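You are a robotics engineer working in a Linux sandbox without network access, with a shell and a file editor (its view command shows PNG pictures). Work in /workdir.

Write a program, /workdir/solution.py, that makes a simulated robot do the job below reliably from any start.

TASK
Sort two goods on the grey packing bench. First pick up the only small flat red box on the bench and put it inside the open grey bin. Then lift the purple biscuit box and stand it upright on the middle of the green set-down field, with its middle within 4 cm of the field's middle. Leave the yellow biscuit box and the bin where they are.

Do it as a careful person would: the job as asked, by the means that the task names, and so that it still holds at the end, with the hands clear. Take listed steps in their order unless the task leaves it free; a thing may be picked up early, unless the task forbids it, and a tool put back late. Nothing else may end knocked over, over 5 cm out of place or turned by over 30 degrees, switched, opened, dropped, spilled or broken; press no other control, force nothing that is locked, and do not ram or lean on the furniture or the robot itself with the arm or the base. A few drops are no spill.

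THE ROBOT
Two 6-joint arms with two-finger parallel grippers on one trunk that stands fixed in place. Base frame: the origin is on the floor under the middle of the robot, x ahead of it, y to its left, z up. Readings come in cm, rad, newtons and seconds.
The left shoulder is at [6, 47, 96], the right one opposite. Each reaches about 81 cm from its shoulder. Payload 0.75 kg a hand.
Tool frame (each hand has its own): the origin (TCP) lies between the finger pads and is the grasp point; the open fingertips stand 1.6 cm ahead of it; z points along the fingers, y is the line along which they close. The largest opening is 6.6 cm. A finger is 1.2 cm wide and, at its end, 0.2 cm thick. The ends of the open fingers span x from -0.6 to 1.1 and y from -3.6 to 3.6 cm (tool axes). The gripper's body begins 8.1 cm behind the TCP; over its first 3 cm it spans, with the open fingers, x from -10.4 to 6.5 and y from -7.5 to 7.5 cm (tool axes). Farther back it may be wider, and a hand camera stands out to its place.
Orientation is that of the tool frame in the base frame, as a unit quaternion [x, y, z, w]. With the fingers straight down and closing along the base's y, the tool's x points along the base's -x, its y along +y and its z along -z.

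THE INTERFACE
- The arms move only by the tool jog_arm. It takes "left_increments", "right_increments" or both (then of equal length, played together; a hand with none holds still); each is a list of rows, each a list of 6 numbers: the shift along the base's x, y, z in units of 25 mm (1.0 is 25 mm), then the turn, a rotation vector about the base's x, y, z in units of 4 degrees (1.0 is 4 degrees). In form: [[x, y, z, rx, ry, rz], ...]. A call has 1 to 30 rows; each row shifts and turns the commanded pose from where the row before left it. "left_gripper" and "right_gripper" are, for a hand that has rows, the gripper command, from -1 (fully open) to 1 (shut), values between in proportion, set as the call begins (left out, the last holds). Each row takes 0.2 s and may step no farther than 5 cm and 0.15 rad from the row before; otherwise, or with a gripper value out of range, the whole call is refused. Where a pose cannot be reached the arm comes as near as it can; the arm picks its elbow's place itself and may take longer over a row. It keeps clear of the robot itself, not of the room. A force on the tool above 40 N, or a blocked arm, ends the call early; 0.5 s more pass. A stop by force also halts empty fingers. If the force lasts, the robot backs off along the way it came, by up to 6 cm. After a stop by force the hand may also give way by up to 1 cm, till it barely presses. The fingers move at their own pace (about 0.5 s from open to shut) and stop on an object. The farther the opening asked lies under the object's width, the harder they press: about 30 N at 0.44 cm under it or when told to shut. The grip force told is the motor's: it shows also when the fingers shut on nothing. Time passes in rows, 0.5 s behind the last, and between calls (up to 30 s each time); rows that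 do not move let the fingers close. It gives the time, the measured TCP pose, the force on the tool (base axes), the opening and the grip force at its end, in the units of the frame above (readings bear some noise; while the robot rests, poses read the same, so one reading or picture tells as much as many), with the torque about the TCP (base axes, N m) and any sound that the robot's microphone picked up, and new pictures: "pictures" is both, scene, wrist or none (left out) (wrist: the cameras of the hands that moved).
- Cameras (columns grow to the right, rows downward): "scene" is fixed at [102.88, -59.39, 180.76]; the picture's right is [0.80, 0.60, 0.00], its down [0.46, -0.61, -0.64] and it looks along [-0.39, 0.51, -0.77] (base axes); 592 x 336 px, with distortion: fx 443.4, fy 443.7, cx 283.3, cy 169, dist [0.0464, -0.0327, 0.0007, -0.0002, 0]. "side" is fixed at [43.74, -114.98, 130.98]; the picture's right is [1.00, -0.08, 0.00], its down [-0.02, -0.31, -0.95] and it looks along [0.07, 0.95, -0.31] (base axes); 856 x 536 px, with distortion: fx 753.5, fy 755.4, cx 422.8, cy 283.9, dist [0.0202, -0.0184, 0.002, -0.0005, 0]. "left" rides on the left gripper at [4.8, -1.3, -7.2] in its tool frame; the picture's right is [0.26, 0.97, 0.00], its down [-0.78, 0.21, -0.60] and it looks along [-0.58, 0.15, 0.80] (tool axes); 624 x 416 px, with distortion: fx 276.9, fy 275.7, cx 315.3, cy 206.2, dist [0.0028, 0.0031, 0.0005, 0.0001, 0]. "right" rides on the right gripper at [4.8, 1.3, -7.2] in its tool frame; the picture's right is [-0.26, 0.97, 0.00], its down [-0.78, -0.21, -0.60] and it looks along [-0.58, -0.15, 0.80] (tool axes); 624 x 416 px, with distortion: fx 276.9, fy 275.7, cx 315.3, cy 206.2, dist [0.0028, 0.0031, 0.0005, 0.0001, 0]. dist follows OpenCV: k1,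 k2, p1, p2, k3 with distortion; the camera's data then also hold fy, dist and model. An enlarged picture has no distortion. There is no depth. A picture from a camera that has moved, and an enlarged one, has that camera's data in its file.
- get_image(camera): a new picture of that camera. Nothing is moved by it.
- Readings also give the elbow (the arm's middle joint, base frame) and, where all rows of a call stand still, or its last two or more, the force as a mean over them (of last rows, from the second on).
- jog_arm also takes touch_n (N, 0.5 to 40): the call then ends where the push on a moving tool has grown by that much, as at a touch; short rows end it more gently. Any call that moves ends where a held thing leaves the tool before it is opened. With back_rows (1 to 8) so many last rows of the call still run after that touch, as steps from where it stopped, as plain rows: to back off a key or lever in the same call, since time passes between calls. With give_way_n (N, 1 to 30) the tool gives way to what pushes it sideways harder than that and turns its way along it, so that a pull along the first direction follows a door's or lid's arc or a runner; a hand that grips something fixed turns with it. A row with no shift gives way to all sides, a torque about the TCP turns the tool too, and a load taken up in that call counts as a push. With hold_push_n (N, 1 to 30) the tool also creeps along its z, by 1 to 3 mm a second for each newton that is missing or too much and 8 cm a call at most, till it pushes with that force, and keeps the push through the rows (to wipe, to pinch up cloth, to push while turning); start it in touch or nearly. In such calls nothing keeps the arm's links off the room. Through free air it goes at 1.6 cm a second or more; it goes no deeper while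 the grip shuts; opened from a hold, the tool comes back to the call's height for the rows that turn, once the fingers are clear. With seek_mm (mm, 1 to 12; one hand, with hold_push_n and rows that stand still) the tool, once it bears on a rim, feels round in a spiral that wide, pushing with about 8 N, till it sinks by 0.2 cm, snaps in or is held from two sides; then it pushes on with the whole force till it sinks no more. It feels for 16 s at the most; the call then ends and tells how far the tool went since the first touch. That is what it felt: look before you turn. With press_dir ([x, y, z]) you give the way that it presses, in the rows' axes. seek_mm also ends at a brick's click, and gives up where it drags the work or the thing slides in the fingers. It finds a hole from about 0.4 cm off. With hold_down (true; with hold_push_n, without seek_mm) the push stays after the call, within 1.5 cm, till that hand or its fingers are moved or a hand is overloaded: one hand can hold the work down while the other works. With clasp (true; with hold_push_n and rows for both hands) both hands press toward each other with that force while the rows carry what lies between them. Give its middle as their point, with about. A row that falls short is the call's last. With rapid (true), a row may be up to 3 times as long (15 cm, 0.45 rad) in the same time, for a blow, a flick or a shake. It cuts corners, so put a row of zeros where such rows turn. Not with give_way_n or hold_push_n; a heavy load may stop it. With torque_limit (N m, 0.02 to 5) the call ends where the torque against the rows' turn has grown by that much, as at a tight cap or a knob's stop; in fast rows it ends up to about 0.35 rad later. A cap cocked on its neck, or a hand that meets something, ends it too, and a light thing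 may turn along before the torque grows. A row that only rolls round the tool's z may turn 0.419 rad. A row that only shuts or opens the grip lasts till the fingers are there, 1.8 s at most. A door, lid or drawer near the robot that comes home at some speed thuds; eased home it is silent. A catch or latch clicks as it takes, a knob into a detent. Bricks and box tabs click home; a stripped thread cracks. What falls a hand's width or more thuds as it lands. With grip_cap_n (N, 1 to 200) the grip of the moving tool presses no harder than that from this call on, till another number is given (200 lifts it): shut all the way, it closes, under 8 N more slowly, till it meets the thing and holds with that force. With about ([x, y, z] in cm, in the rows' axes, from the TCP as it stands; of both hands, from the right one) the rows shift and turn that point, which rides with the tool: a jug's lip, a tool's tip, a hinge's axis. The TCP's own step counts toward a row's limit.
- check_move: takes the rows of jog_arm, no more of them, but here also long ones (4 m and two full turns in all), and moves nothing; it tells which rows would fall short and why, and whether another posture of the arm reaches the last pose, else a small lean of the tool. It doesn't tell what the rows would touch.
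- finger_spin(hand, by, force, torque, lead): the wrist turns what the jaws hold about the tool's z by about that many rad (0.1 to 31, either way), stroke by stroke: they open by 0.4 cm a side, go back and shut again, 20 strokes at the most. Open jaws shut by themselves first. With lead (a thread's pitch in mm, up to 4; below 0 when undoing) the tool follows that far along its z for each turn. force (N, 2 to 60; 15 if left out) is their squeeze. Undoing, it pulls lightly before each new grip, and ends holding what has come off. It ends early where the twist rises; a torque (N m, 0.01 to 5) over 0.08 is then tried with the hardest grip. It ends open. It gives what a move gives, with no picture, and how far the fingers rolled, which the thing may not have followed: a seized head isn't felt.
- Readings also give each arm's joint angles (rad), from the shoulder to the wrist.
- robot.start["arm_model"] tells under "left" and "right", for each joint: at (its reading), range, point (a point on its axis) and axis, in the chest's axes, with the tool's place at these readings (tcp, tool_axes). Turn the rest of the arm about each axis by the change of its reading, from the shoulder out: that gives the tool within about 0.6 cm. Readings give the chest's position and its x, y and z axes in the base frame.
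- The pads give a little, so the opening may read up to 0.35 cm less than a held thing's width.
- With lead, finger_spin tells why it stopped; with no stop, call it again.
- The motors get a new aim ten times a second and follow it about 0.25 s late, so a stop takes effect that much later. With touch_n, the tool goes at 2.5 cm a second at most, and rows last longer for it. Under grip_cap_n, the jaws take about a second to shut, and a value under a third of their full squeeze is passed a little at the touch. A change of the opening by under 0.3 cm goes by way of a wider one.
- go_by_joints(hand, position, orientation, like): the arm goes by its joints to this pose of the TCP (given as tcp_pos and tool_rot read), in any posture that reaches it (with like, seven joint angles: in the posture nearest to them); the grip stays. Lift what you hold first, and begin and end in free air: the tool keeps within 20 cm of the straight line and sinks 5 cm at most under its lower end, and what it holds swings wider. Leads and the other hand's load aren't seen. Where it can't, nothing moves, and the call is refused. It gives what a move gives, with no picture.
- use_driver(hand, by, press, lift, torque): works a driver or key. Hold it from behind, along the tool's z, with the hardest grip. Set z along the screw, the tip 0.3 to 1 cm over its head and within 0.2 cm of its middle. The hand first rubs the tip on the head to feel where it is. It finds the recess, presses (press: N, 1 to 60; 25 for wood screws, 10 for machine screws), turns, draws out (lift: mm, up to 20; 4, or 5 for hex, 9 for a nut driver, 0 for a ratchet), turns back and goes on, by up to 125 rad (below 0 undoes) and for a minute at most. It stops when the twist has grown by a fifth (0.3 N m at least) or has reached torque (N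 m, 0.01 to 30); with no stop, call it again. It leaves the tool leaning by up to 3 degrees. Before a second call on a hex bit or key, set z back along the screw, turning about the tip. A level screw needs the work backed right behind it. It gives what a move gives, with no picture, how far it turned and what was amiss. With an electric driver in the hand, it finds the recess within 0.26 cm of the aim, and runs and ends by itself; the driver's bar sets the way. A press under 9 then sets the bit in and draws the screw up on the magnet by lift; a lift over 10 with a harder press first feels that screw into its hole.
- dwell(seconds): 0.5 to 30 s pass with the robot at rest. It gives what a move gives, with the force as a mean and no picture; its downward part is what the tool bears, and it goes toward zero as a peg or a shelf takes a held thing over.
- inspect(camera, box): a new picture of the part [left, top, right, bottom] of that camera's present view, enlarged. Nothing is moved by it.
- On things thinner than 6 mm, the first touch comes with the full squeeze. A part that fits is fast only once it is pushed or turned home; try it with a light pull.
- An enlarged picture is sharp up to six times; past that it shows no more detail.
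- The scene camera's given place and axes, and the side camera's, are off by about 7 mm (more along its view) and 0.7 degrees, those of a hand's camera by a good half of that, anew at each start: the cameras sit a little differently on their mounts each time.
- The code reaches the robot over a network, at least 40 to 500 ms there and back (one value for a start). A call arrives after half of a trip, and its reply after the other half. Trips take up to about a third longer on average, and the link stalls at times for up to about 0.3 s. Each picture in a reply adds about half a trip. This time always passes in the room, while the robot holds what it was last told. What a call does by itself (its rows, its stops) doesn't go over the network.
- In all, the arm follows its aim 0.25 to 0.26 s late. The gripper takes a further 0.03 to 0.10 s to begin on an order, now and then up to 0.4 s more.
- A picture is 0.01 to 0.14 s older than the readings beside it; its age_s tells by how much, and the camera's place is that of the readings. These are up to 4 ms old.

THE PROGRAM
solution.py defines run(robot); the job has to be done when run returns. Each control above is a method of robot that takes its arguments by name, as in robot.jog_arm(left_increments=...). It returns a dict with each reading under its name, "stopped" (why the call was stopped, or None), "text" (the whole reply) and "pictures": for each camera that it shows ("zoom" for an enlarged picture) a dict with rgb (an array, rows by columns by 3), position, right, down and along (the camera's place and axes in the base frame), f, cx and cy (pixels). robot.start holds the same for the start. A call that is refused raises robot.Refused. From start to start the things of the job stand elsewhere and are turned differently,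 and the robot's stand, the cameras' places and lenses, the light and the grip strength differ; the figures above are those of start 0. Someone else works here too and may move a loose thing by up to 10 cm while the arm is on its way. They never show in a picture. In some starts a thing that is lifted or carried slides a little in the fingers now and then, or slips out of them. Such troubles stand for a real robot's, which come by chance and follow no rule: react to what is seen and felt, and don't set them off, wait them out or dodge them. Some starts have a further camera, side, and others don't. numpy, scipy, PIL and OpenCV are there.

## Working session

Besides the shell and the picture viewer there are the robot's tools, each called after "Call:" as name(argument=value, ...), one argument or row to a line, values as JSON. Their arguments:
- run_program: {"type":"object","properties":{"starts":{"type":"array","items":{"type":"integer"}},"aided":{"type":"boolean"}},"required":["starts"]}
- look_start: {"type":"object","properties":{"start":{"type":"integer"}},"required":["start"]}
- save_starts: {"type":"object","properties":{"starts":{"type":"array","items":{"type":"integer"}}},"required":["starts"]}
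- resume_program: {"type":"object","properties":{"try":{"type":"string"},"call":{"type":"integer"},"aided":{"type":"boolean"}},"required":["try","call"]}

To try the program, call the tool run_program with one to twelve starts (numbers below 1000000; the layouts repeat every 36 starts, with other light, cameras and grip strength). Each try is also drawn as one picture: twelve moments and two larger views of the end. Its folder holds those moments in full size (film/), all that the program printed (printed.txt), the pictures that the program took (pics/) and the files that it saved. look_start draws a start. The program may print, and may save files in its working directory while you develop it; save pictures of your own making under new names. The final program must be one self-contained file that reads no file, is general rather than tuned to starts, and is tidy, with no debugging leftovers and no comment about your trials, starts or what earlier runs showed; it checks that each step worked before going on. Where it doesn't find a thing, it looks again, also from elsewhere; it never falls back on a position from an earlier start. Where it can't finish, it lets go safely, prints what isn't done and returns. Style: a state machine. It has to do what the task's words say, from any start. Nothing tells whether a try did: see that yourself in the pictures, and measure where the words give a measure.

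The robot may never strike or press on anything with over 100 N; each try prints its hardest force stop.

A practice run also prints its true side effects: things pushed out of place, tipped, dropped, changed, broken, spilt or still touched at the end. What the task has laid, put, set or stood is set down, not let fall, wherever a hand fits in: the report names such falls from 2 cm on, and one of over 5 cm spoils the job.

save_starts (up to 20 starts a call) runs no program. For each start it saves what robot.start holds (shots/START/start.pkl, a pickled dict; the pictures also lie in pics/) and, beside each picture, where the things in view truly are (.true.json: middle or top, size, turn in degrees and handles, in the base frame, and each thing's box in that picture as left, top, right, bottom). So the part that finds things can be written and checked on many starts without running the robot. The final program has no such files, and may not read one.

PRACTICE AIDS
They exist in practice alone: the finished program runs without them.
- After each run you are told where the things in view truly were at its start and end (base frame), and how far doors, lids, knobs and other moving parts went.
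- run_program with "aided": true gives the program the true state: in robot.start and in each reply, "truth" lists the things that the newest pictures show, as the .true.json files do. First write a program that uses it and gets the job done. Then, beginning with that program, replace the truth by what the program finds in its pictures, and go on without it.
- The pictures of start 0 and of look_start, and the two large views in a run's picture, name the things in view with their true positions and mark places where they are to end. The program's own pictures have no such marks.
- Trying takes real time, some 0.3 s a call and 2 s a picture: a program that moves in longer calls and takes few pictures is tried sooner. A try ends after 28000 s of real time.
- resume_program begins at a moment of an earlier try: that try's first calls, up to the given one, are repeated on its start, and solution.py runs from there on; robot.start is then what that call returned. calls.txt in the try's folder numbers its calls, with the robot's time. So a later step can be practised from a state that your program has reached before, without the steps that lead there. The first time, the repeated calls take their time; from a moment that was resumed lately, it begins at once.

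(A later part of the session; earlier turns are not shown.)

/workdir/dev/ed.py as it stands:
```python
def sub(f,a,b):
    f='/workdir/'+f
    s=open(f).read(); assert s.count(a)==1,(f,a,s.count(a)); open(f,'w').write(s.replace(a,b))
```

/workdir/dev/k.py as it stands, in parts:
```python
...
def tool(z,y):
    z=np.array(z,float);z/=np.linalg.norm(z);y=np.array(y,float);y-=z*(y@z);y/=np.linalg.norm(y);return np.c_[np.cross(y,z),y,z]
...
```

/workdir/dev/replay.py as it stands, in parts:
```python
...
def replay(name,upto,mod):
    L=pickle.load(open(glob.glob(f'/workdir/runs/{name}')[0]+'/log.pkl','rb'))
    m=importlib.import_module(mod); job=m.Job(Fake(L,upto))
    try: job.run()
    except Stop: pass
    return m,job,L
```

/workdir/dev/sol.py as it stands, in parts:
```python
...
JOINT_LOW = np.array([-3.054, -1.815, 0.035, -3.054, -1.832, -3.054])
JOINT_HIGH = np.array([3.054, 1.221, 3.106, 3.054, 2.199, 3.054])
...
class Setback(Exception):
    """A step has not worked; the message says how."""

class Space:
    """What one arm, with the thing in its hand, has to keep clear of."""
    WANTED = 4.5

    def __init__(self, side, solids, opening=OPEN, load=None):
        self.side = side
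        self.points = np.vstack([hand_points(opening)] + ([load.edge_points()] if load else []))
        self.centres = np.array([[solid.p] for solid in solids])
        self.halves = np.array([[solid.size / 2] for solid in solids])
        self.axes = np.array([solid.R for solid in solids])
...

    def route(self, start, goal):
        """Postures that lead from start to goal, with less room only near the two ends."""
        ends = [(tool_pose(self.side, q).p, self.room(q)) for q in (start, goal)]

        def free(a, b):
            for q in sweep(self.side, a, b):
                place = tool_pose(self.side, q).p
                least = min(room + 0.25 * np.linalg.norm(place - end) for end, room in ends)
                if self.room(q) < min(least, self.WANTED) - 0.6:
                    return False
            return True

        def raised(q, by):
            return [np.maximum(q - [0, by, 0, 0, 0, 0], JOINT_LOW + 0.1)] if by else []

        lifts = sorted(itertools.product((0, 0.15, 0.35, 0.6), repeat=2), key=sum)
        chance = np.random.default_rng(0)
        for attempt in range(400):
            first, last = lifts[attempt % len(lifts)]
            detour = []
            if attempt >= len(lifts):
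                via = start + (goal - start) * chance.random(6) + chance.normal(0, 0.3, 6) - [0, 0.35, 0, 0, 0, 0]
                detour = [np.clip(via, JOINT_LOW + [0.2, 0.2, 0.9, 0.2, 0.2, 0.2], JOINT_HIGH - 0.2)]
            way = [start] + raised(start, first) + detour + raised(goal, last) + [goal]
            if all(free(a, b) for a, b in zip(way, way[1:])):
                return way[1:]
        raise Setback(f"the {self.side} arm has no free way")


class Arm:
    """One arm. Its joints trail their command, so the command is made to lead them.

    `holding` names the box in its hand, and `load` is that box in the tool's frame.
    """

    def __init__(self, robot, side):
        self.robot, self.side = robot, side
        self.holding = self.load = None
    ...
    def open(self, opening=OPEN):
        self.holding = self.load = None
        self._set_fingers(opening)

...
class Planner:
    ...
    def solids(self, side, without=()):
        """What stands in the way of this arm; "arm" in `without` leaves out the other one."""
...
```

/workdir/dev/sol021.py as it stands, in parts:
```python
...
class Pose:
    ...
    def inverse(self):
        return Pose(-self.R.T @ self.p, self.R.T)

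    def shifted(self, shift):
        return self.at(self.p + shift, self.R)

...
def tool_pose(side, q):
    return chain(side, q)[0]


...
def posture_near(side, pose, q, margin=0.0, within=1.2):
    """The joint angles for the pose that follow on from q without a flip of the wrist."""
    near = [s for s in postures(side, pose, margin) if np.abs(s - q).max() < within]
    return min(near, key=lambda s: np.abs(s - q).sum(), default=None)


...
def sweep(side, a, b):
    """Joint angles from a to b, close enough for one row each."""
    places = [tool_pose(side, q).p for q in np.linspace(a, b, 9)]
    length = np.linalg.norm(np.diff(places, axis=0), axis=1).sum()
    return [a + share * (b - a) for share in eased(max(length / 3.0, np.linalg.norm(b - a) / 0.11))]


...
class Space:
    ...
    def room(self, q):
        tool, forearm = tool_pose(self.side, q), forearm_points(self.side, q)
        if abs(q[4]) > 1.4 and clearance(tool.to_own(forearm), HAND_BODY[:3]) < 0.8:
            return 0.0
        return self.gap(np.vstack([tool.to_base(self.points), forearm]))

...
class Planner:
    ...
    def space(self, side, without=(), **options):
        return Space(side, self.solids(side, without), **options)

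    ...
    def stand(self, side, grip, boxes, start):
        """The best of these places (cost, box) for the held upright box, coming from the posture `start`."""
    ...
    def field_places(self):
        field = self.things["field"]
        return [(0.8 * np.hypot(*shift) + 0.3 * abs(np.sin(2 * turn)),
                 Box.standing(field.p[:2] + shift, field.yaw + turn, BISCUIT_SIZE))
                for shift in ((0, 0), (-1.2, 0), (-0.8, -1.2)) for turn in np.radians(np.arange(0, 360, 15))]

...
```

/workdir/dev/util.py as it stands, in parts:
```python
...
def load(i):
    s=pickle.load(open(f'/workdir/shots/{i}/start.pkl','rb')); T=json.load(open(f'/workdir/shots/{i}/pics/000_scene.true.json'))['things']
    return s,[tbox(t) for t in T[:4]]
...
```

```bash
cd /workdir && cat src/a_geometry.py && cat dev/replay.py && cat dev/z_dev.py && cat dev/build.sh
```

```text
"""Put the flat red box into the grey bin, then stand the purple box on the green field.

The red box is wider than the jaws, so it is pinched across its thickness where it
overhangs, passed to the other hand if need be, and laid down in the bin. The purple
box is gripped across its width. Things are found with the fixed camera, and each
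grip is lined up with the hand's own camera. Lengths are in cm, angles in rad.
"""
import contextlib
import itertools
from collections import namedtuple

import cv2
import numpy as np
from scipy.spatial.transform import Rotation

# ------------------------------------------------------------------ the work place

BENCH_Z = 76.5
RED_SIZE = np.array([11.5, 9.0, 2.0])
BISCUIT_SIZE = np.array([13.7, 6.0, 11.0])
BIN_SIZE = np.array([30.0, 20.0, 9.5])
BIN_WALL, BIN_FLOOR = 1.6, 0.5
FIELD_SIZE = np.array([28.0, 16.0, 0.0])
AREA_LOW, AREA_HIGH = np.array([12.0, -70.0]), np.array([88.0, 70.0])
UP = np.array([0.0, 0.0, 1.0])

# ------------------------------------------------------------------------ geometry


def rot_x(a):
    c, s = np.cos(a), np.sin(a)
    return np.array([[1, 0, 0], [0, c, -s], [0, s, c]])


def rot_y(a):
    c, s = np.cos(a), np.sin(a)
    return np.array([[c, 0, s], [0, 1, 0], [-s, 0, c]])


def rot_z(a):
    c, s = np.cos(a), np.sin(a)
    return np.array([[c, -s, 0], [s, c, 0], [0, 0, 1]])


def rot(vector):
    return cv2.Rodrigues(np.asarray(vector, float))[0]


def turn_between(a, b):
    """The rotation vector, in base axes, that takes orientation a to b."""
    return Rotation.from_matrix(b @ a.T).as_rotvec()


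def unit(v):
    return np.asarray(v, float) / np.linalg.norm(v)


def tool_axes(z, y):
    z = unit(z)
    y = unit(y - z * np.dot(y, z))
    return np.column_stack([np.cross(y, z), y, z])


class Pose:
    def __init__(self, p, R=np.eye(3)):
        self.p, self.R = np.asarray(p, float), np.asarray(R, float)

    def __matmul__(self, other):
        return other.at(self.p + self.R @ other.p, self.R @ other.R)

    def at(self, p, R):
        return Pose(p, R)

    def inverse(self):
        return Pose(-self.R.T @ self.p, self.R.T)

    def shifted(self, shift):
        return self.at(self.p + shift, self.R)

    def backed(self, distance):
        """This pose, drawn back along its own z."""
        return self.shifted(-distance * self.R[:, 2])

    def to_base(self, points):
        return np.asarray(points, float) @ self.R.T + self.p

    def to_own(self, points):
        return (np.asarray(points, float) - self.p) @ self.R

    @property
    def yaw(self):
        return np.arctan2(self.R[1, 0], self.R[0, 0])


class Box(Pose):
    SIGNS = np.array(list(itertools.product((-0.5, 0.5), repeat=3)))

    def __init__(self, p, R, size):
        super().__init__(p, R)
        self.size = np.asarray(size, float)

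    @classmethod
    def between(cls, low, high):
        low, high = np.asarray(low, float), np.asarray(high, float)
        return cls((low + high) / 2, np.eye(3), np.abs(high - low))

    @classmethod
    def standing(cls, xy, yaw, size, foot=BENCH_Z):
        return cls([xy[0], xy[1], foot + size[2] / 2], rot_z(yaw), size)

    def at(self, p, R):
        return Box(p, R, self.size)

    def grown(self, by):
        return Box(self.p, self.R, self.size + 2 * by)

    def corners(self):
        return self.to_base(self.SIGNS * self.size)

    def edge_points(self, step=2.0):
        ticks = [np.linspace(-s / 2, s / 2, int(np.ceil(s / step)) + 1) for s in self.size]
        grid = np.array(list(itertools.product(*ticks)))
        return self.to_base(grid[np.isclose(np.abs(grid), self.size / 2).sum(1) >= 2])

    def distance(self, points):
        """Signed distance of each point from the box."""
        d = np.abs(self.to_own(points)) - self.size / 2
        return np.linalg.norm(np.maximum(d, 0), axis=-1) + np.minimum(d.max(-1), 0)

    def hides(self, eye, points, pad=0.0):
        """For each point, whether the box lies between it and the eye."""
        start = self.to_own(eye)
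        way = self.to_own(points) - start
        way = np.where(np.abs(way) < 1e-9, 1e-9, way)
        half = self.size / 2 + pad
        a, b = (-half - start) / way, (half - start) / way
        enter, leave = np.minimum(a, b).max(-1), np.maximum(a, b).min(-1)
        return (enter < leave) & (enter < 1) & (leave > 0)


def clearance(points, solids):
    return min((solid.distance(points).min() for solid in solids), default=np.inf)


def bin_walls(tub):
    half = tub.size / 2
    inner = half - [BIN_WALL, BIN_WALL, 0]
    walls = []
    for s in (1, -1):
        walls.append(Box.between([s * inner[0], -half[1], -half[2]], [s * half[0], half[1], half[2]]))
        walls.append(Box.between([-half[0], s * inner[1], -half[2]], [half[0], s * half[1], half[2]]))
    return [tub @ wall for wall in walls]


# ------------------------------------------------------------------------ the arms

SHOULDER = {"left": np.array([6.0, 47.0, 96.0]), "right": np.array([6.0, -47.0, 96.0])}
OTHER = {"left": "right", "right": "left"}
JOINT_SIGNS = {"left": np.array([-1.0, 1, 1, -1, 1, -1]), "right": np.ones(6)}
JOINT_LOW = np.array([-3.054, -1.815, 0.035, -3.054, -1.832, -3.054])
JOINT_HIGH = np.array([3.054, 1.221, 3.106, 3.054, 2.199, 3.054])
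UPPER_ARM = np.array([5.955, 0.0, 30.0])
FOREARM, HAND_LENGTH, TIP, OPEN = 30.0, 20.0, 1.6, 6.6
WRIST_TO_TOOL = np.array([[0.0, 0, 1], [0, 1, 0], [-1, 0, 0]])
CROOK = np.arctan2(UPPER_ARM[0], UPPER_ARM[2])
LEAST_BEND = 0.38  # With a straighter elbow, friction reads as a force that stops the arm.
PLATFORM = Box.between([-30, -62, 78.5], [17.5, 62, 83.3])
HAND_BODY = [Box.between([-2.5, -7.5, -11.1], [2.5, 7.5, -8.1]),
             Box.between([2.5, -2.6, -10.0], [6.5, 2.6, -7.0]),
             Box.between([-10.4, -2.4, -14.0], [-3.0, 2.4, -8.6]),
             Box.between([-3.3, -3.0, -22.5], [3.3, 3.0, -11.1])]
HAND_BODY_POINTS = np.vstack([part.edge_points() for part in HAND_BODY])
# Sections of a finger: z, least x, greatest x, and its back's distance from the pad.
FINGER = np.array([[1.6, -0.6, 1.1, 0.3], [0.0, -1.0, 1.4, 0.9], [-1.5, -1.5, 1.8, 1.4],
                   [-3.0, -2.0, 2.2, 2.0], [-4.5, -2.6, 2.6, 2.4], [-6.5, -2.6, 2.6, 2.6]])


def finger_points(opening, sides=(1, -1)):
    return np.array([[x, side * (opening / 2 + y), z] for side in sides
                     for z, x0, x1, back in FINGER for x in (x0, x1) for y in (0, back)])


def finger_solids(opening):
    return [Box.between([x0, side * opening / 2, z0], [x1, side * (opening / 2 + back), z1])
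            for side in (1, -1)
            for z0, z1, x0, x1, back in ((1.6, -1.5, -1.2, 1.5, 1.1), (-1.5, -8.1, -2.5, 2.5, 2.5))]


def hand_points(opening):
    return np.vstack([HAND_BODY_POINTS, finger_points(opening)])


def chain(side, q):
    """Tool pose, elbow and wrist for the joint angles q."""
    R = rot_z(q[0]) @ rot_y(q[1])
    elbow = SHOULDER[side] + R @ UPPER_ARM
    R = R @ rot_y(q[2] - np.pi / 2)
    wrist = elbow + FOREARM * R[:, 0]
    R = R @ rot_x(q[3]) @ rot_y(q[4]) @ rot_x(q[5])
    return Pose(wrist + HAND_LENGTH * R[:, 0], R @ WRIST_TO_TOOL), elbow, wrist


def tool_pose(side, q):
    return chain(side, q)[0]


def postures(side, pose, margin=0.0):
    """All joint angles that reach the pose and keep the margin from their ends."""
    wrist = pose.p - HAND_LENGTH * pose.R[:, 2] - SHOULDER[side]
    upper, span = np.linalg.norm(UPPER_ARM), np.linalg.norm(wrist)
    bend = (upper ** 2 + FOREARM ** 2 - span ** 2) / (2 * upper * FOREARM)
    if abs(bend) >= np.cos(LEAST_BEND + margin):
        return []
    waist = np.arctan2(wrist[1], wrist[0])
    shoulder = (np.arctan2(np.hypot(*wrist[:2]), wrist[2]) - CROOK
                - np.arccos((upper ** 2 + span ** 2 - FOREARM ** 2) / (2 * upper * span)))
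    elbow = np.pi - np.arccos(bend) + CROOK
    M = (rot_z(waist) @ rot_y(shoulder + elbow - np.pi / 2)).T @ pose.R @ WRIST_TO_TOOL.T
    found = [np.array([waist, shoulder, elbow, np.arctan2(s * M[1, 0], -s * M[2, 0]),
                       s * np.arccos(np.clip(M[0, 0], -1, 1)), np.arctan2(s * M[0, 1], s * M[0, 2])])
             for s in (1, -1)]
    return [q for q in found if (q > JOINT_LOW + margin).all() and (q < JOINT_HIGH - margin).all()]


def posture_near(side, pose, q, margin=0.0, within=1.2):
    """The joint angles for the pose that follow on from q without a flip of the wrist."""
    near = [s for s in postures(side, pose, margin) if np.abs(s - q).max() < within]
    return min(near, key=lambda s: np.abs(s - q).sum(), default=None)


def eased(steps):
    """Shares of a way of so many steps, with shorter ones at its two ends."""
    lengths = np.array([1.0] if steps < 1 else [0.5] + [1.0] * int(steps) + [0.5, 0.2])
    return lengths.cumsum() / lengths.sum()


def line(side, q, goal, step=1.2):
    """Joint angles, a step apart, that take the tool straight to the goal; None if it can't."""
    start = tool_pose(side, q)
    shift, turn = goal.p - start.p, turn_between(start.R, goal.R)
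    path = []
    for share in eased(max(np.linalg.norm(shift), 25 * np.linalg.norm(turn)) / step):
        q = posture_near(side, Pose(start.p + share * shift, rot(share * turn) @ start.R), q, 0.02, 0.6)
        if q is None:
            return None
        path.append(q)
    return path


def sweep(side, a, b):
    """Joint angles from a to b, close enough for one row each."""
    places = [tool_pose(side, q).p for q in np.linspace(a, b, 9)]
    length = np.linalg.norm(np.diff(places, axis=0), axis=1).sum()
    return [a + share * (b - a) for share in eased(max(length / 3.0, np.linalg.norm(b - a) / 0.11))]


def link(a, b, width):
    across = np.cross(UP, b - a)
    across = across if np.linalg.norm(across) > 1e-6 else np.array([0.0, 1.0, 0.0])
    return Box((a + b) / 2, tool_axes(b - a, across), [width, width, np.linalg.norm(b - a) + width / 2])


def shoulder_solid(side):
    return link(SHOULDER[side] - 12 * UP, SHOULDER[side], 13.0)


def arm_solids(side, q, opening):
    tool, elbow, wrist = chain(side, q)
    return ([shoulder_solid(side), link(SHOULDER[side], elbow, 8.0), link(elbow, wrist, 7.0)]
            + [tool @ part for part in HAND_BODY + finger_solids(opening)])


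def forearm_points(side, q):
    """Points round the outer part of the forearm."""
    _, elbow, wrist = chain(side, q)
    axes = link(elbow, wrist, 1.0).R
    ring = 3.2 * np.array([axes[:, 0], -axes[:, 0], axes[:, 1], -axes[:, 1]])
    return (np.linspace(elbow, wrist, 8)[1:, None] + ring).reshape(-1, 3)


import sys,pickle,glob,importlib; sys.path.insert(0,'/workdir/dev')
import numpy as np
np.set_printoptions(precision=2,suppress=True,linewidth=200)
class Stop(BaseException): pass
class Fake:
    class Refused(Exception): pass
    def __init__(s,L,upto): s.start,s.log=L; s.n=0; s.upto=upto
    def __getattr__(s,k):
        def call(**kw):
            if s.n>=min(s.upto,len(s.log)): s.next=(k,kw); raise Stop()
            name,args,r=s.log[s.n]; s.n+=1
            assert name==k,(s.n,name,k)
            if isinstance(r,str): raise s.Refused(r)
            return r
        return call
def replay(name,upto,mod):
    L=pickle.load(open(glob.glob(f'/workdir/runs/{name}')[0]+'/log.pkl','rb'))
    m=importlib.import_module(mod); job=m.Job(Fake(L,upto))
    try: job.run()
    except Stop: pass
    return m,job,L


# ---- development wrapper (not part of the final program)
import pickle as _pk, traceback as _tb, time as _tm
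_LOG=[]; _NOW=[0.0]; _PIC=[0]; _FITS=[]
np.set_printoptions(precision=2,suppress=True,linewidth=200)
class _Rec:
    def __init__(s,robot): s._r=robot; s.start=robot.start; s.Refused=robot.Refused; s.n=0
    def __getattr__(s,k):
        def call(**kw):
            try: r=getattr(s._r,k)(**kw)
            except s.Refused as e:
                _LOG.append((k,kw,str(e))); raise
            _LOG.append((k,kw,r)); _NOW[0]=r.get('time',_NOW[0])
            if r.get('stopped') or 'out of reach' in r['text']: print('   !!',k,r.get('stopped'),r['text'][:300].replace('\n',' '))
            return r
        return call
def _wrap(cls,name,after,before=None):
    f=getattr(cls,name)
    def g(self,*a,**k):
        if before: before(self,*a,**k)
        r=f(self,*a,**k)
        if after: after(self,r,*a,**k)
        return r
    setattr(cls,name,g)
def _fol(s,r,path):
    rep=_LOG[-1][2]; g=tool_pose(s.side,path[-1])
    print('   #%d %.0f %s n%d at'%(len(_LOG),_NOW[0],s.side[0],len(path)),s.tool.p,'err',s.tool.p-g.p,'dq',np.rint((s.q-path[-1])*1000).astype(int),'way',''.join('-+'[w] for w in s.way),'F',rep[s.side+'_ft_force'],'o',s.opening)
_wrap(Arm,'follow',_fol)
_wrap(Arm,'_set_fingers',lambda s,r,o,**k:print('   #%d fingers'%len(_LOG),s.side,o,s.opening,_LOG[-1][2][s.side+'_grip_force']))
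_wrap(Arm,'swing',lambda s,r,g:print('   swing',s.side,np.rint((s.q-g)*1000).astype(int)))
_wrap(Arm,'feel',lambda s,r,*a,**k:print('  feel',r))
_wrap(Fit,'__init__',lambda s,r,*a,**k:_FITS.append(s))
def _bx(b): return '%s yaw %.0f tilt %.1f'%(b.p,np.degrees(b.yaw),np.degrees(np.arccos(min(1,abs(b.R[2,2])))))
def _refit(s,f,side,names,boxes):
    print('  refit #%d'%len(_LOG),side,names,_bx(f.box),'d',f.box.p-boxes[0].p,'match',np.array(f.match),f.hits,'mount',s.cameras[side].mount.p-s.cameras[side].given.p)
_wrap(Job,'first_fit',_refit); _wrap(Job,'close_fit',_refit)
def _plan(n):
    def after(s,r,*a,**k):
        if sys._getframe(2).f_code.co_name in ('route_red','pinch_red','grip_biscuit','stand_biscuit') and r:
            for p in ([r] if isinstance(r,Plan) else r):
                t=p.box@p.grip; print('  plan',n,p.side,'cost %.1f'%p.cost,'at',t.p,'z',t.R[:,2],'grip',p.grip.p,p.grip.R[:,2],'box',_bx(p.box))
    _wrap(Planner,n,after)
import sys
for _n in ('pinch','lay','hand_over','move_biscuit','stand'): _plan(_n)
_wrap(Job,'compare_load',lambda s,r,*a:print('  compare_load #%d'%len(_LOG),s.source[a[0]],[(round(f.match[0],2),f.hits[0]) for f in _FITS[-5:]]))
_wrap(Job,'compare_cameras',lambda s,r,*a:print('  compare_cameras #%d'%len(_LOG),np.array(_FITS[-1].match),_FITS[-1].hits))
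_wrap(Job,'reframe',lambda s,r,c,d:print('  reframe',c,d,'now',s.drift[c]))
_B=[None]
def _held(s,r):
    f=max(_FITS[-3:],key=lambda f:f.score); print('  hold #%d'%len(_LOG),s.carrier.holding,'d',f.box.p-_B[0].p,np.degrees(turn_between(_B[0].R,f.box.R)),np.array(f.match),f.hits,'o',s.carrier.opening,'down',-s.carrier.tool.R[2])
_wrap(Job,'check_hold',_held,lambda s:_B.__setitem__(0,s.carrier.load))
for _n in ('find_bin','find_field'):
    def _mk(f,n):
        def g(*a,**k):
            r=f(*a,**k); print('  %s #%d'%(n,len(_LOG)),_bx(r[0]),'q %.2f'%r[1]); return r
        return g
    FINDERS[_n[5:]]=(_mk(globals()[_n],_n),FINDERS[_n[5:]][1])
_wrap(Job,'seek_goods',lambda s,r,n,v:print('  goods #%d'%len(_LOG),n,{k:_bx(b) for k,b in r.items()}))
_STATES=[]
for _n in [n for n in ('survey','pinch_red','route_red','pass_red','lay_red','grip_biscuit','stand_biscuit','check_lift','recover','give_up') if hasattr(Job,n)]:
    _wrap(Job,_n,None,(lambda n:lambda s,*a:(print('STATE',n,'#%d t=%.0f'%(len(_LOG),_NOW[0])),_STATES.append(n)))(_n))
def run(robot):
    import io,contextlib
    rec=_Rec(robot); buf=io.StringIO()
    with contextlib.redirect_stdout(buf):
        try: Job(rec).run()
        except Exception: _tb.print_exc(file=buf)
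    open('trace.txt','w').write(buf.getvalue())
    _pk.dump((dict(robot.start),_LOG),open('log.pkl','wb'))
    print('\n'.join([l for l in buf.getvalue().splitlines() if not l.startswith((' ','STATE'))][-8:]))
    print(' '.join(n[:2]+n.partition('_')[2][:1] for n in _STATES[:40]),'t=%.0f'%_NOW[0])
cd /workdir; cat src/*.py > dev/sol.py; cat dev/sol.py dev/z_dev.py > dev/soldev.py
```

```bash
cd /workdir && ls runs | tail -15 && cat runs/021_start116/trace.txt | cut -c1-220 | tail -70
```

```text
020_start26
020_start27
020_start30
021_start108
021_start110
021_start113
021_start115
021_start116
021_start117
021_start118
021_start119
021_start121
021_start123
021_start124
021_start128
STATE recover #177 t=333
  hold #180 biscuit d [ 0.04 -0.01 -0.07] [-0.05  0.03 -0.08] [1.] [9] o 5.84 down [-0.5  -0.03  0.87]
STATE stand_biscuit #180 t=352
  plan stand right cost 0.7 at [ 58.83 -13.48  84.5 ] z [ 0.25  0.43 -0.87] grip [-0.   0.   2.5] [ 0.5   0.   -0.87] box [ 58.83 -13.48  82.  ] yaw 60 tilt 0.0
stand_biscuit: the right arm has no free way
STATE recover #180 t=352
  hold #183 biscuit d [ 0.04 -0.01 -0.07] [-0.07 -0.05 -0.09] [1.] [9] o 5.84 down [-0.5  -0.03  0.87]
STATE stand_biscuit #183 t=371
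  plan stand right cost 0.7 at [ 58.83 -13.48  84.5 ] z [ 0.25  0.43 -0.87] grip [-0.   0.   2.5] [ 0.5   0.   -0.87] box [ 58.83 -13.48  82.  ] yaw 60 tilt 0.0
stand_biscuit: the right arm has no free way
STATE recover #183 t=371
  hold #186 biscuit d [ 0.04 -0.01 -0.07] [-0.07 -0.05 -0.09] [1.] [9] o 5.84 down [-0.5  -0.03  0.87]
STATE stand_biscuit #186 t=390
  plan stand right cost 0.7 at [ 58.83 -13.48  84.5 ] z [ 0.25  0.43 -0.87] grip [-0.   0.   2.5] [ 0.5   0.   -0.87] box [ 58.83 -13.48  82.  ] yaw 60 tilt 0.0
stand_biscuit: the right arm has no free way
STATE recover #186 t=390
  hold #189 biscuit d [ 0.04 -0.01 -0.07] [-0.1   0.05 -0.06] [1.] [9] o 5.84 down [-0.5  -0.03  0.87]
STATE stand_biscuit #189 t=409
  plan stand right cost 0.7 at [ 58.83 -13.48  84.5 ] z [ 0.25  0.43 -0.87] grip [-0.   0.   2.5] [ 0.5   0.   -0.87] box [ 58.83 -13.48  82.  ] yaw 60 tilt 0.0
stand_biscuit: the right arm has no free way
STATE recover #189 t=409
  hold #192 biscuit d [ 0.03 -0.01 -0.06] [-0.08  0.32 -0.05] [1.] [9] o 5.84 down [-0.5  -0.03  0.87]
STATE stand_biscuit #192 t=428
  plan stand right cost 0.7 at [ 58.83 -13.48  84.5 ] z [ 0.25  0.43 -0.87] grip [-0.   0.   2.5] [ 0.5   0.   -0.87] box [ 58.83 -13.48  82.  ] yaw 60 tilt 0.0
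stand_biscuit: the right arm has no free way
STATE recover #192 t=428
  hold #195 biscuit d [ 0.03 -0.01 -0.06] [-0.11  0.16 -0.07] [1.] [9] o 5.84 down [-0.5  -0.03  0.87]
STATE stand_biscuit #195 t=446
  plan stand right cost 0.7 at [ 58.83 -13.48  84.5 ] z [ 0.25  0.43 -0.87] grip [-0.   0.   2.5] [ 0.5   0.   -0.87] box [ 58.83 -13.48  82.  ] yaw 60 tilt 0.0
stand_biscuit: the right arm has no free way
STATE recover #195 t=446
  hold #198 biscuit d [ 0.03 -0.01 -0.06] [-0.07  0.12 -0.09] [1.] [9] o 5.84 down [-0.5  -0.03  0.87]
STATE stand_biscuit #198 t=463
  plan stand right cost 0.7 at [ 58.83 -13.48  84.5 ] z [ 0.25  0.43 -0.87] grip [-0.   0.   2.5] [ 0.5   0.   -0.87] box [ 58.83 -13.48  82.  ] yaw 60 tilt 0.0
stand_biscuit: the right arm has no free way
STATE recover #198 t=463
  hold #201 biscuit d [ 0.03 -0.01 -0.06] [-0.07  0.12 -0.09] [1.] [9] o 5.84 down [-0.5  -0.03  0.87]
STATE stand_biscuit #201 t=479
  plan stand right cost 0.7 at [ 58.83 -13.48  84.5 ] z [ 0.25  0.43 -0.87] grip [-0.   0.   2.5] [ 0.5   0.   -0.87] box [ 58.83 -13.48  82.  ] yaw 60 tilt 0.0
stand_biscuit: the right arm has no free way
STATE recover #201 t=479
  hold #204 biscuit d [ 0.04 -0.01 -0.07] [-0.08  0.05 -0.1 ] [1.] [9] o 5.84 down [-0.5  -0.03  0.87]
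STATE stand_biscuit #204 t=496
  plan stand right cost 0.7 at [ 58.83 -13.48  84.5 ] z [ 0.25  0.43 -0.87] grip [-0.   0.   2.5] [ 0.5   0.   -0.87] box [ 58.83 -13.48  82.  ] yaw 60 tilt 0.0
stand_biscuit: the right arm has no free way
STATE give_up #204 t=496
STATE recover #204 t=496
  hold #207 biscuit d [ 0.03 -0.01 -0.05] [-0.05  0.54 -0.1 ] [1.] [9] o 5.84 down [-0.5  -0.03  0.87]
   #208 518 r n4 at [ 37.12 -21.57  89.75] err [ 0.29 -0.09  0.25] dq [-5 -6  1  6 -8 -7] way --++-+ F [14.9, 7.3, -3.4] o 5.84
  hold #209 biscuit d [ 0.05 -0.01 -0.08] [-0.09 -0.06 -0.05] [1.] [9] o 5.84 down [-0.51 -0.01  0.86]
   #210 520 r n4 at [ 36.96 -21.44  88.88] err [0.12 0.04 0.38] dq [  0 -12   5   8 -10 -13] way ++++-- F [4.9, 0.4, 4.8] o 5.84
   #211 521 r n1 at [ 36.78 -21.47  87.97] err [-0.05  0.01  0.05] dq [ 0 -1  1  3  2 -4] way ++++-- F [-0.7, 0.4, 2.0] o 5.84
   #212 522 r n1 at [ 36.84 -21.44  87.43] err [0.   0.04 0.09] dq [ 0  0 -3  0  5 -3] way ++++-- F [3.5, 2.1, 5.6] o 5.84
   #213 523 r n1 at [ 36.91 -21.47  86.82] err [0.07 0.01 0.05] dq [ 0  1 -3 -3  2  1] way ++++-- F [3.3, 0.9, 4.6] o 5.84
   #214 524 r n1 at [ 36.91 -21.5   86.2 ] err [ 0.07 -0.03  0.01] dq [ 2 -1 -1 -9 -3  8] way ++++-- F [4.0, 1.3, 6.1] o 5.84
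   #215 525 r n1 at [ 36.9  -21.59  85.69] err [ 0.06 -0.11  0.07] dq [-3 -2  1 -1  1  1] way -+++-- F [4.0, 1.6, 6.2] o 5.84
   #216 526 r n1 at [ 36.84 -21.56  85.03] err [ 0.01 -0.09 -0.  ] dq [-2 -2  5  7 -5  0] way ++++-- F [5.7, 0.7, 4.6] o 5.84
   #217 527 r n1 at [ 36.69 -21.49  84.38] err [-0.14 -0.02 -0.08] dq [ 0  1  2  3  3 -4] way ++-+-- F [-9.9, -5.6, 3.2] o 5.84
   #218 528 r n1 at [ 36.89 -21.33  84.16] err [0.06 0.15 0.27] dq [ 2 -6  1  8 -2 -6] way ++++-- F [5.4, 1.4, 8.1] o 5.84
   #219 529 r n1 at [ 37.   -21.29  84.11] err [0.17 0.18 0.8 ] dq [ -2 -18  -1  12   7  -2] way -+++-- F [1.3, -1.7, 21.5] o 5.87
   #220 530 r n1 at [ 37.02 -21.31  84.07] err [0.18 0.16 0.77] dq [ -2 -18   1  15   3  -4] way +++--+ F [-7.3, -8.5, 23.5] o 5.84
   #221 530 r n1 at [ 37.02 -21.31  84.07] err [0. 0. 0.] dq [0 0 0 0 0 0] way +++--+ F [-4.1, -2.5, 8.3] o 5.84
  feel 4.425105678243225
   #222 fingers right 6.6 6.59 0.1
   #223 537 r n16 at [ 37.22 -25.47  91.49] err [ 0.33 -0.    0.51] dq [ -4  -9  -4   5  -2 -13] way ----++ F [-3.8, 0.4, -11.2] o 6.59
STATE recover #223 t=537
   #226 542 r n8 at [ 37.37 -28.5   97.02] err [0.21 0.09 0.26] dq [ 3 -2 -7 -3 -3  8] way ----++ F [-1.4, 1.3, -10.9] o 6.59
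   #227 544 r n9 at [ 37.5  -28.45 105.11] err [0.13 0.05 0.1 ] dq [ 0  5 -8  0  4  2] way ----++ F [-1.5, 0.7, -10.3] o 6.59
   #228 549 r n20 at [ 28.14 -53.87 114.42] err [ 0.12 -0.06  0.71] dq [-11  15 -36  12  28 -12] way ----+- F [0.6, 0.9, -8.3] o 6.59
Not done: the purple box does not stand on the middle of the field.
```

```bash
cd /workdir/dev && cat > t116.py <<'E'
from replay import *
m,job,L=replay('021_start116',180,'sol021')
arm=job.carrier; print(arm.q, arm.tool.p)
grip=arm.load.inverse()
plan=job.planner.stand(arm.side,grip,job.planner.field_places(),arm.q)
goal=m.posture_near(plan.side,(plan.box@plan.grip).shifted(5*m.UP),plan.q)
print('goal',goal)
sp=job.planner.space(arm.side,opening=arm.opening,load=arm.load)
print({k:(v.p,np.degrees(v.yaw)) for k,v in job.things.items()})
for q in m.sweep(arm.side,arm.q,goal):
    print(q,m.tool_pose(arm.side,q).p,round(sp.room(q),2))
print(sp.room(arm.q),sp.room(goal))
E
python t116.py 2>&1 | tail -40; grep -n "STATE\|plan\|^[a-zA-Z]" ../runs/021_start116/trace.txt | head -50 | cut -c1-200
```

```text
stand_biscuit: the right arm was stopped: stopped in row 4 (right hand): the held thing left the tool; the commanded pose is now the measured one
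The purple box has slid in the fingers and is put back.
stand_biscuit: the right arm has no free way
stand_biscuit: the right arm has no free way
stand_biscuit: the right arm has no free way
stand_biscuit: the right arm has no free way
[0.57 0.19 1.99 0.65 0.85 1.53] [ 34.88 -17.59  89.91]
goal [0.48 0.75 1.06 0.35 0.91 2.42]
{'yellow': (array([56.85, 42.94, 82.  ]), np.float64(0.0)), 'bin': (array([47.67, 10.24, 81.25]), np.float64(87.00000000000001)), 'field': (array([ 58.83, -13.48,  76.5 ]), np.float64(90.0))}
[0.57 0.21 1.96 0.64 0.85 1.56] [ 35.79 -17.29  89.97] 5.37
[0.56 0.25 1.89 0.62 0.85 1.62] [ 37.62 -16.72  90.08] 5.21
[0.56 0.29 1.83 0.6  0.86 1.68] [ 39.44 -16.2   90.15] 4.71
[0.55 0.33 1.76 0.58 0.86 1.75] [ 41.24 -15.72  90.21] 4.26
[0.54 0.37 1.7  0.56 0.87 1.81] [ 43.02 -15.28  90.24] 3.88
[0.54 0.4  1.63 0.53 0.87 1.87] [ 44.78 -14.9   90.24] 3.46
[0.53 0.44 1.57 0.51 0.87 1.93] [ 46.51 -14.55  90.23] 2.89
[0.52 0.48 1.5  0.49 0.88 2.  ] [ 48.23 -14.25  90.19] 2.39
[0.52 0.52 1.43 0.47 0.88 2.06] [ 49.91 -14.    90.13] 1.95
[0.51 0.56 1.37 0.45 0.89 2.12] [ 51.56 -13.8   90.06] 1.57
[0.5  0.6  1.3  0.43 0.89 2.19] [ 53.18 -13.64  89.97] 1.25
[0.5  0.64 1.24 0.41 0.9  2.25] [ 54.76 -13.53  89.86] 1.0
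[0.49 0.68 1.17 0.38 0.9  2.31] [ 56.3  -13.47  89.74] 0.81
[0.48 0.72 1.11 0.36 0.91 2.37] [ 57.81 -13.46  89.6 ] 1.66
[0.48 0.74 1.08 0.35 0.91 2.4 ] [ 58.54 -13.47  89.53] 2.54
[0.48 0.75 1.06 0.35 0.91 2.42] [ 58.83 -13.48  89.5 ] 2.9
5.318337234870043 2.8982023930928094
3:STATE survey #2 t=2
9:STATE pinch_red #8 t=11
10:  plan pinch right cost 8.5 at [ 40.83 -24.59  88.5 ] z [-0.59  0.81 -0.  ] grip [-4.85 -1.11  0.  ] [ 0.5  -0.87  0.  ] box [ 36.12 -26.19  88.5 ] yaw -174 tilt 0.0
22:STATE check_lift #19 t=47
24:STATE route_red #20 t=47
26:  plan hand_over right cost 0.2 at [ 48.06  -3.31 105.99] z [ 0.28  0.96 -0.  ] grip [-5.24 -0.07 -0.01] [ 0.41 -0.91 -0.  ] box [ 44.   0. 106.] yaw 140 tilt 0.0
27:  plan hand_over left cost 1.7 at [ 40.51   2.92 106.  ] z [ 0.77 -0.64  0.  ] grip [ 4.55 -0.    0.  ] [-1.  0.  0.] box [ 44.   0. 106.] yaw 140 tilt 0.0
28:STATE pass_red #21 t=47
42:STATE route_red #37 t=90
44:  plan lay left cost 1.1 at [48.03  6.54 85.92] z [-0.02 -0.63 -0.77] grip [ 4.95  0.07 -0.03] [-1.   -0.03  0.  ] box [47.88  3.41 82.1 ] yaw 86 tilt 51.0
45:STATE lay_red #38 t=90
81:STATE survey #73 t=135
85:STATE grip_biscuit #78 t=140
86:  plan move_biscuit right cost 0.6 at [ 33.88 -23.88  84.5 ] z [-0.06  0.5  -0.87] grip [0.  0.  2.5] [ 0.5   0.   -0.87] box [ 33.88 -23.88  82.  ] yaw 97 tilt 0.0
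87:  plan move_biscuit right cost 0.8 at [ 59.02 -13.88  84.5 ] z [ 0.25  0.43 -0.87] grip [0.  0.  2.5] [ 0.5   0.   -0.87] box [ 59.02 -13.88  82.  ] yaw 60 tilt 0.0
109:STATE check_lift #98 t=176
111:STATE stand_biscuit #99 t=176
112:  plan stand right cost 0.8 at [ 58.96 -13.76  84.5 ] z [ 0.25  0.43 -0.87] grip [-0.   0.   2.5] [ 0.5   0.   -0.87] box [ 58.96 -13.76  82.  ] yaw 60 tilt 0.0
114:stand_biscuit: the right arm was stopped: stopped in row 4 (right hand): the held thing left the tool; the commanded pose is now the measured one
115:STATE recover #100 t=187
120:STATE survey #106 t=201
124:STATE grip_biscuit #111 t=202
125:  plan move_biscuit right cost 0.6 at [ 34.21 -18.66  84.5 ] z [-0.1   0.49 -0.87] grip [0.  0.  2.5] [ 0.5   0.   -0.87] box [ 34.21 -18.66  82.  ] yaw 101 tilt 0.0
126:  plan move_biscuit right cost 0.8 at [ 58.96 -13.76  84.5 ] z [ 0.25  0.43 -0.87] grip [0.  0.  2.5] [ 0.5   0.   -0.87] box [ 58.96 -13.76  82.  ] yaw 60 tilt 0.0
150:STATE check_lift #133 t=238
152:The purple box has slid in the fingers and is put back.
163:STATE survey #143 t=252
167:STATE grip_biscuit #148 t=258
168:  plan move_biscuit right cost 0.6 at [ 34.45 -17.85  84.5 ] z [-0.1   0.49 -0.87] grip [0.  0.  2.5] [ 0.5   0.   -0.87] box [ 34.45 -17.85  82.  ] yaw 101 tilt 0.0
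169:  plan move_biscuit right cost 0.8 at [ 58.89 -13.59  84.5 ] z [ 0.25  0.43 -0.87] grip [0.  0.  2.5] [ 0.5   0.   -0.87] box [ 58.89 -13.59  82.  ] yaw 60 tilt 0.0
193:STATE check_lift #170 t=294
195:STATE stand_biscuit #171 t=294
196:  plan stand right cost 0.7 at [ 58.83 -13.48  84.5 ] z [ 0.25  0.43 -0.87] grip [-0.   0.   2.5] [ 0.5   0.   -0.87] box [ 58.83 -13.48  82.  ] yaw 60 tilt 0.0
197:stand_biscuit: the right arm has no free way
198:STATE recover #171 t=294
200:STATE stand_biscuit #174 t=314
201:  plan stand right cost 0.7 at [ 58.83 -13.48  84.5 ] z [ 0.25  0.43 -0.87] grip [-0.   0.   2.5] [ 0.5   0.   -0.87] box [ 58.83 -13.48  82.  ] yaw 60 tilt 0.0
202:stand_biscuit: the right arm has no free way
203:STATE recover #174 t=314
205:STATE stand_biscuit #177 t=333
206:  plan stand right cost 0.7 at [ 58.83 -13.48  84.5 ] z [ 0.25  0.43 -0.87] grip [-0.   0.   2.5] [ 0.5   0.   -0.87] box [ 58.83 -13.48  82.  ] yaw 60 tilt 0.0
207:stand_biscuit: the right arm has no free way
208:STATE recover #177 t=333
210:STATE stand_biscuit #180 t=352
211:  plan stand right cost 0.7 at [ 58.83 -13.48  84.5 ] z [ 0.25  0.43 -0.87] grip [-0.   0.   2.5] [ 0.5   0.   -0.87] box [ 58.83 -13.48  82.  ] yaw 60 tilt 0.0
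212:stand_biscuit: the right arm has no free way
213:STATE recover #180 t=352
215:STATE stand_biscuit #183 t=371
216:  plan stand right cost 0.7 at [ 58.83 -13.48  84.5 ] z [ 0.25  0.43 -0.87] grip [-0.   0.   2.5] [ 0.5   0.   -0.87] box [ 58.83 -13.48  82.  ] yaw 60 tilt 0.0
217:stand_biscuit: the right arm has no free way
```

```bash
cd /workdir/dev && cat > ed_route.py <<'E'
from ed import sub
old=open('/workdir/src/d_motion.py').read()
a=old.index('    def route(self, start, goal):'); b=old.index('class Arm:')
new='''    def route(self, start, goal):
        """Postures that lead from start to goal, with less room only near the two ends."""
        ends = [(tool_pose(self.side, q).p, self.room(q)) for q in (start, goal)]

        def free(q, widening):
            place = tool_pose(self.side, q).p
            least = min(room + widening * np.linalg.norm(place - end) for end, room in ends)
            return self.room(q) > min(least, self.WANTED) - 0.6

        for widening in (0.25, 0.12, 0.0):
            for detour in detours(start, goal):
                way = [start, *detour, goal]
                if all(free(q, widening) for a, b in zip(way, way[1:]) for q in sweep(self.side, a, b)):
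                    return way[1:]
        raise Setback(f"the {self.side} arm has no free way")


'''
s=old[:a]+new+old[b:]
s=s.replace('''class Space:
''','''def detours(start, goal):
    """Postures to pass between start and goal: none, then a step aside, then higher and wider ways."""
    def raised(q, by):
        return [np.maximum(q - [0, by, 0, 0, 0, 0], JOINT_LOW + 0.1)] if by else []

    yield []
    for aside, share in itertools.product((0.07, -0.07, 0.15, -0.15), (0.5, 0.25, 0.75)):
        yield [start + share * (goal - start) + [aside, 0, 0, 0, 0, 0]]
    lifts = sorted(itertools.product((0, 0.15, 0.35, 0.6), repeat=2), key=sum)
    for first, last in lifts[1:]:
        yield raised(start, first) + raised(goal, last)
    chance = np.random.default_rng(0)
    for first, last in 12 * lifts:
        via = start + (goal - start) * chance.random(6) + chance.normal(0, 0.3, 6) - [0, 0.35, 0, 0, 0, 0]
        via = np.clip(via, JOINT_LOW + [0.2, 0.2, 0.9, 0.2, 0.2, 0.2], JOINT_HIGH - 0.2)
        yield raised(start, first) + [via] + raised(goal, last)


class Space:
''')
open('/workdir/src/d_motion.py','w').write(s)
E
python ed_route.py && sh build.sh && cat >> t116.py <<'E'
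import sol,time
sp2=sol.Space(arm.side,job.planner.solids(arm.side),opening=arm.opening,load=arm.load)
t=time.time(); way=sp2.route(arm.q,goal); print(time.time()-t,way)
for a,b in zip([arm.q]+way,way):
    for q in m.sweep(arm.side,a,b): print(m.tool_pose(arm.side,q).p,round(sp.room(q),2))
E
python t116.py 2>&1 | tail -26
```

```text
[0.5  0.6  1.3  0.43 0.89 2.19] [ 53.18 -13.64  89.97] 1.25
[0.5  0.64 1.24 0.41 0.9  2.25] [ 54.76 -13.53  89.86] 1.0
[0.49 0.68 1.17 0.38 0.9  2.31] [ 56.3  -13.47  89.74] 0.81
[0.48 0.72 1.11 0.36 0.91 2.37] [ 57.81 -13.46  89.6 ] 1.66
[0.48 0.74 1.08 0.35 0.91 2.4 ] [ 58.54 -13.47  89.53] 2.54
[0.48 0.75 1.06 0.35 0.91 2.42] [ 58.83 -13.48  89.5 ] 2.9
5.318337234870043 2.8982023930928094
0.16834115982055664 [array([0.35, 0.61, 1.29, 0.42, 0.89, 2.19]), array([0.48, 0.75, 1.06, 0.35, 0.91, 2.42])]
[ 36.05 -17.5   89.97] 5.37
[ 38.4  -17.39  90.08] 5.46
[ 40.75 -17.4   90.16] 5.51
[ 43.08 -17.52  90.21] 5.55
[ 45.39 -17.74  90.24] 5.56
[ 47.67 -18.08  90.24] 5.56
[ 49.93 -18.52  90.22] 5.53
[ 52.14 -19.08  90.17] 5.49
[ 54.31 -19.73  90.11] 5.43
[ 56.42 -20.49  90.02] 5.36
[ 57.46 -20.91  89.97] 5.11
[ 57.87 -21.09  89.95] 4.63
[ 58.07 -20.2   89.91] 4.41
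[ 58.41 -18.42  89.81] 4.03
[ 58.65 -16.6   89.7 ] 3.75
[ 58.79 -14.77  89.59] 3.41
[ 58.83 -13.85  89.53] 3.0
[ 58.83 -13.48  89.5 ] 2.9
```

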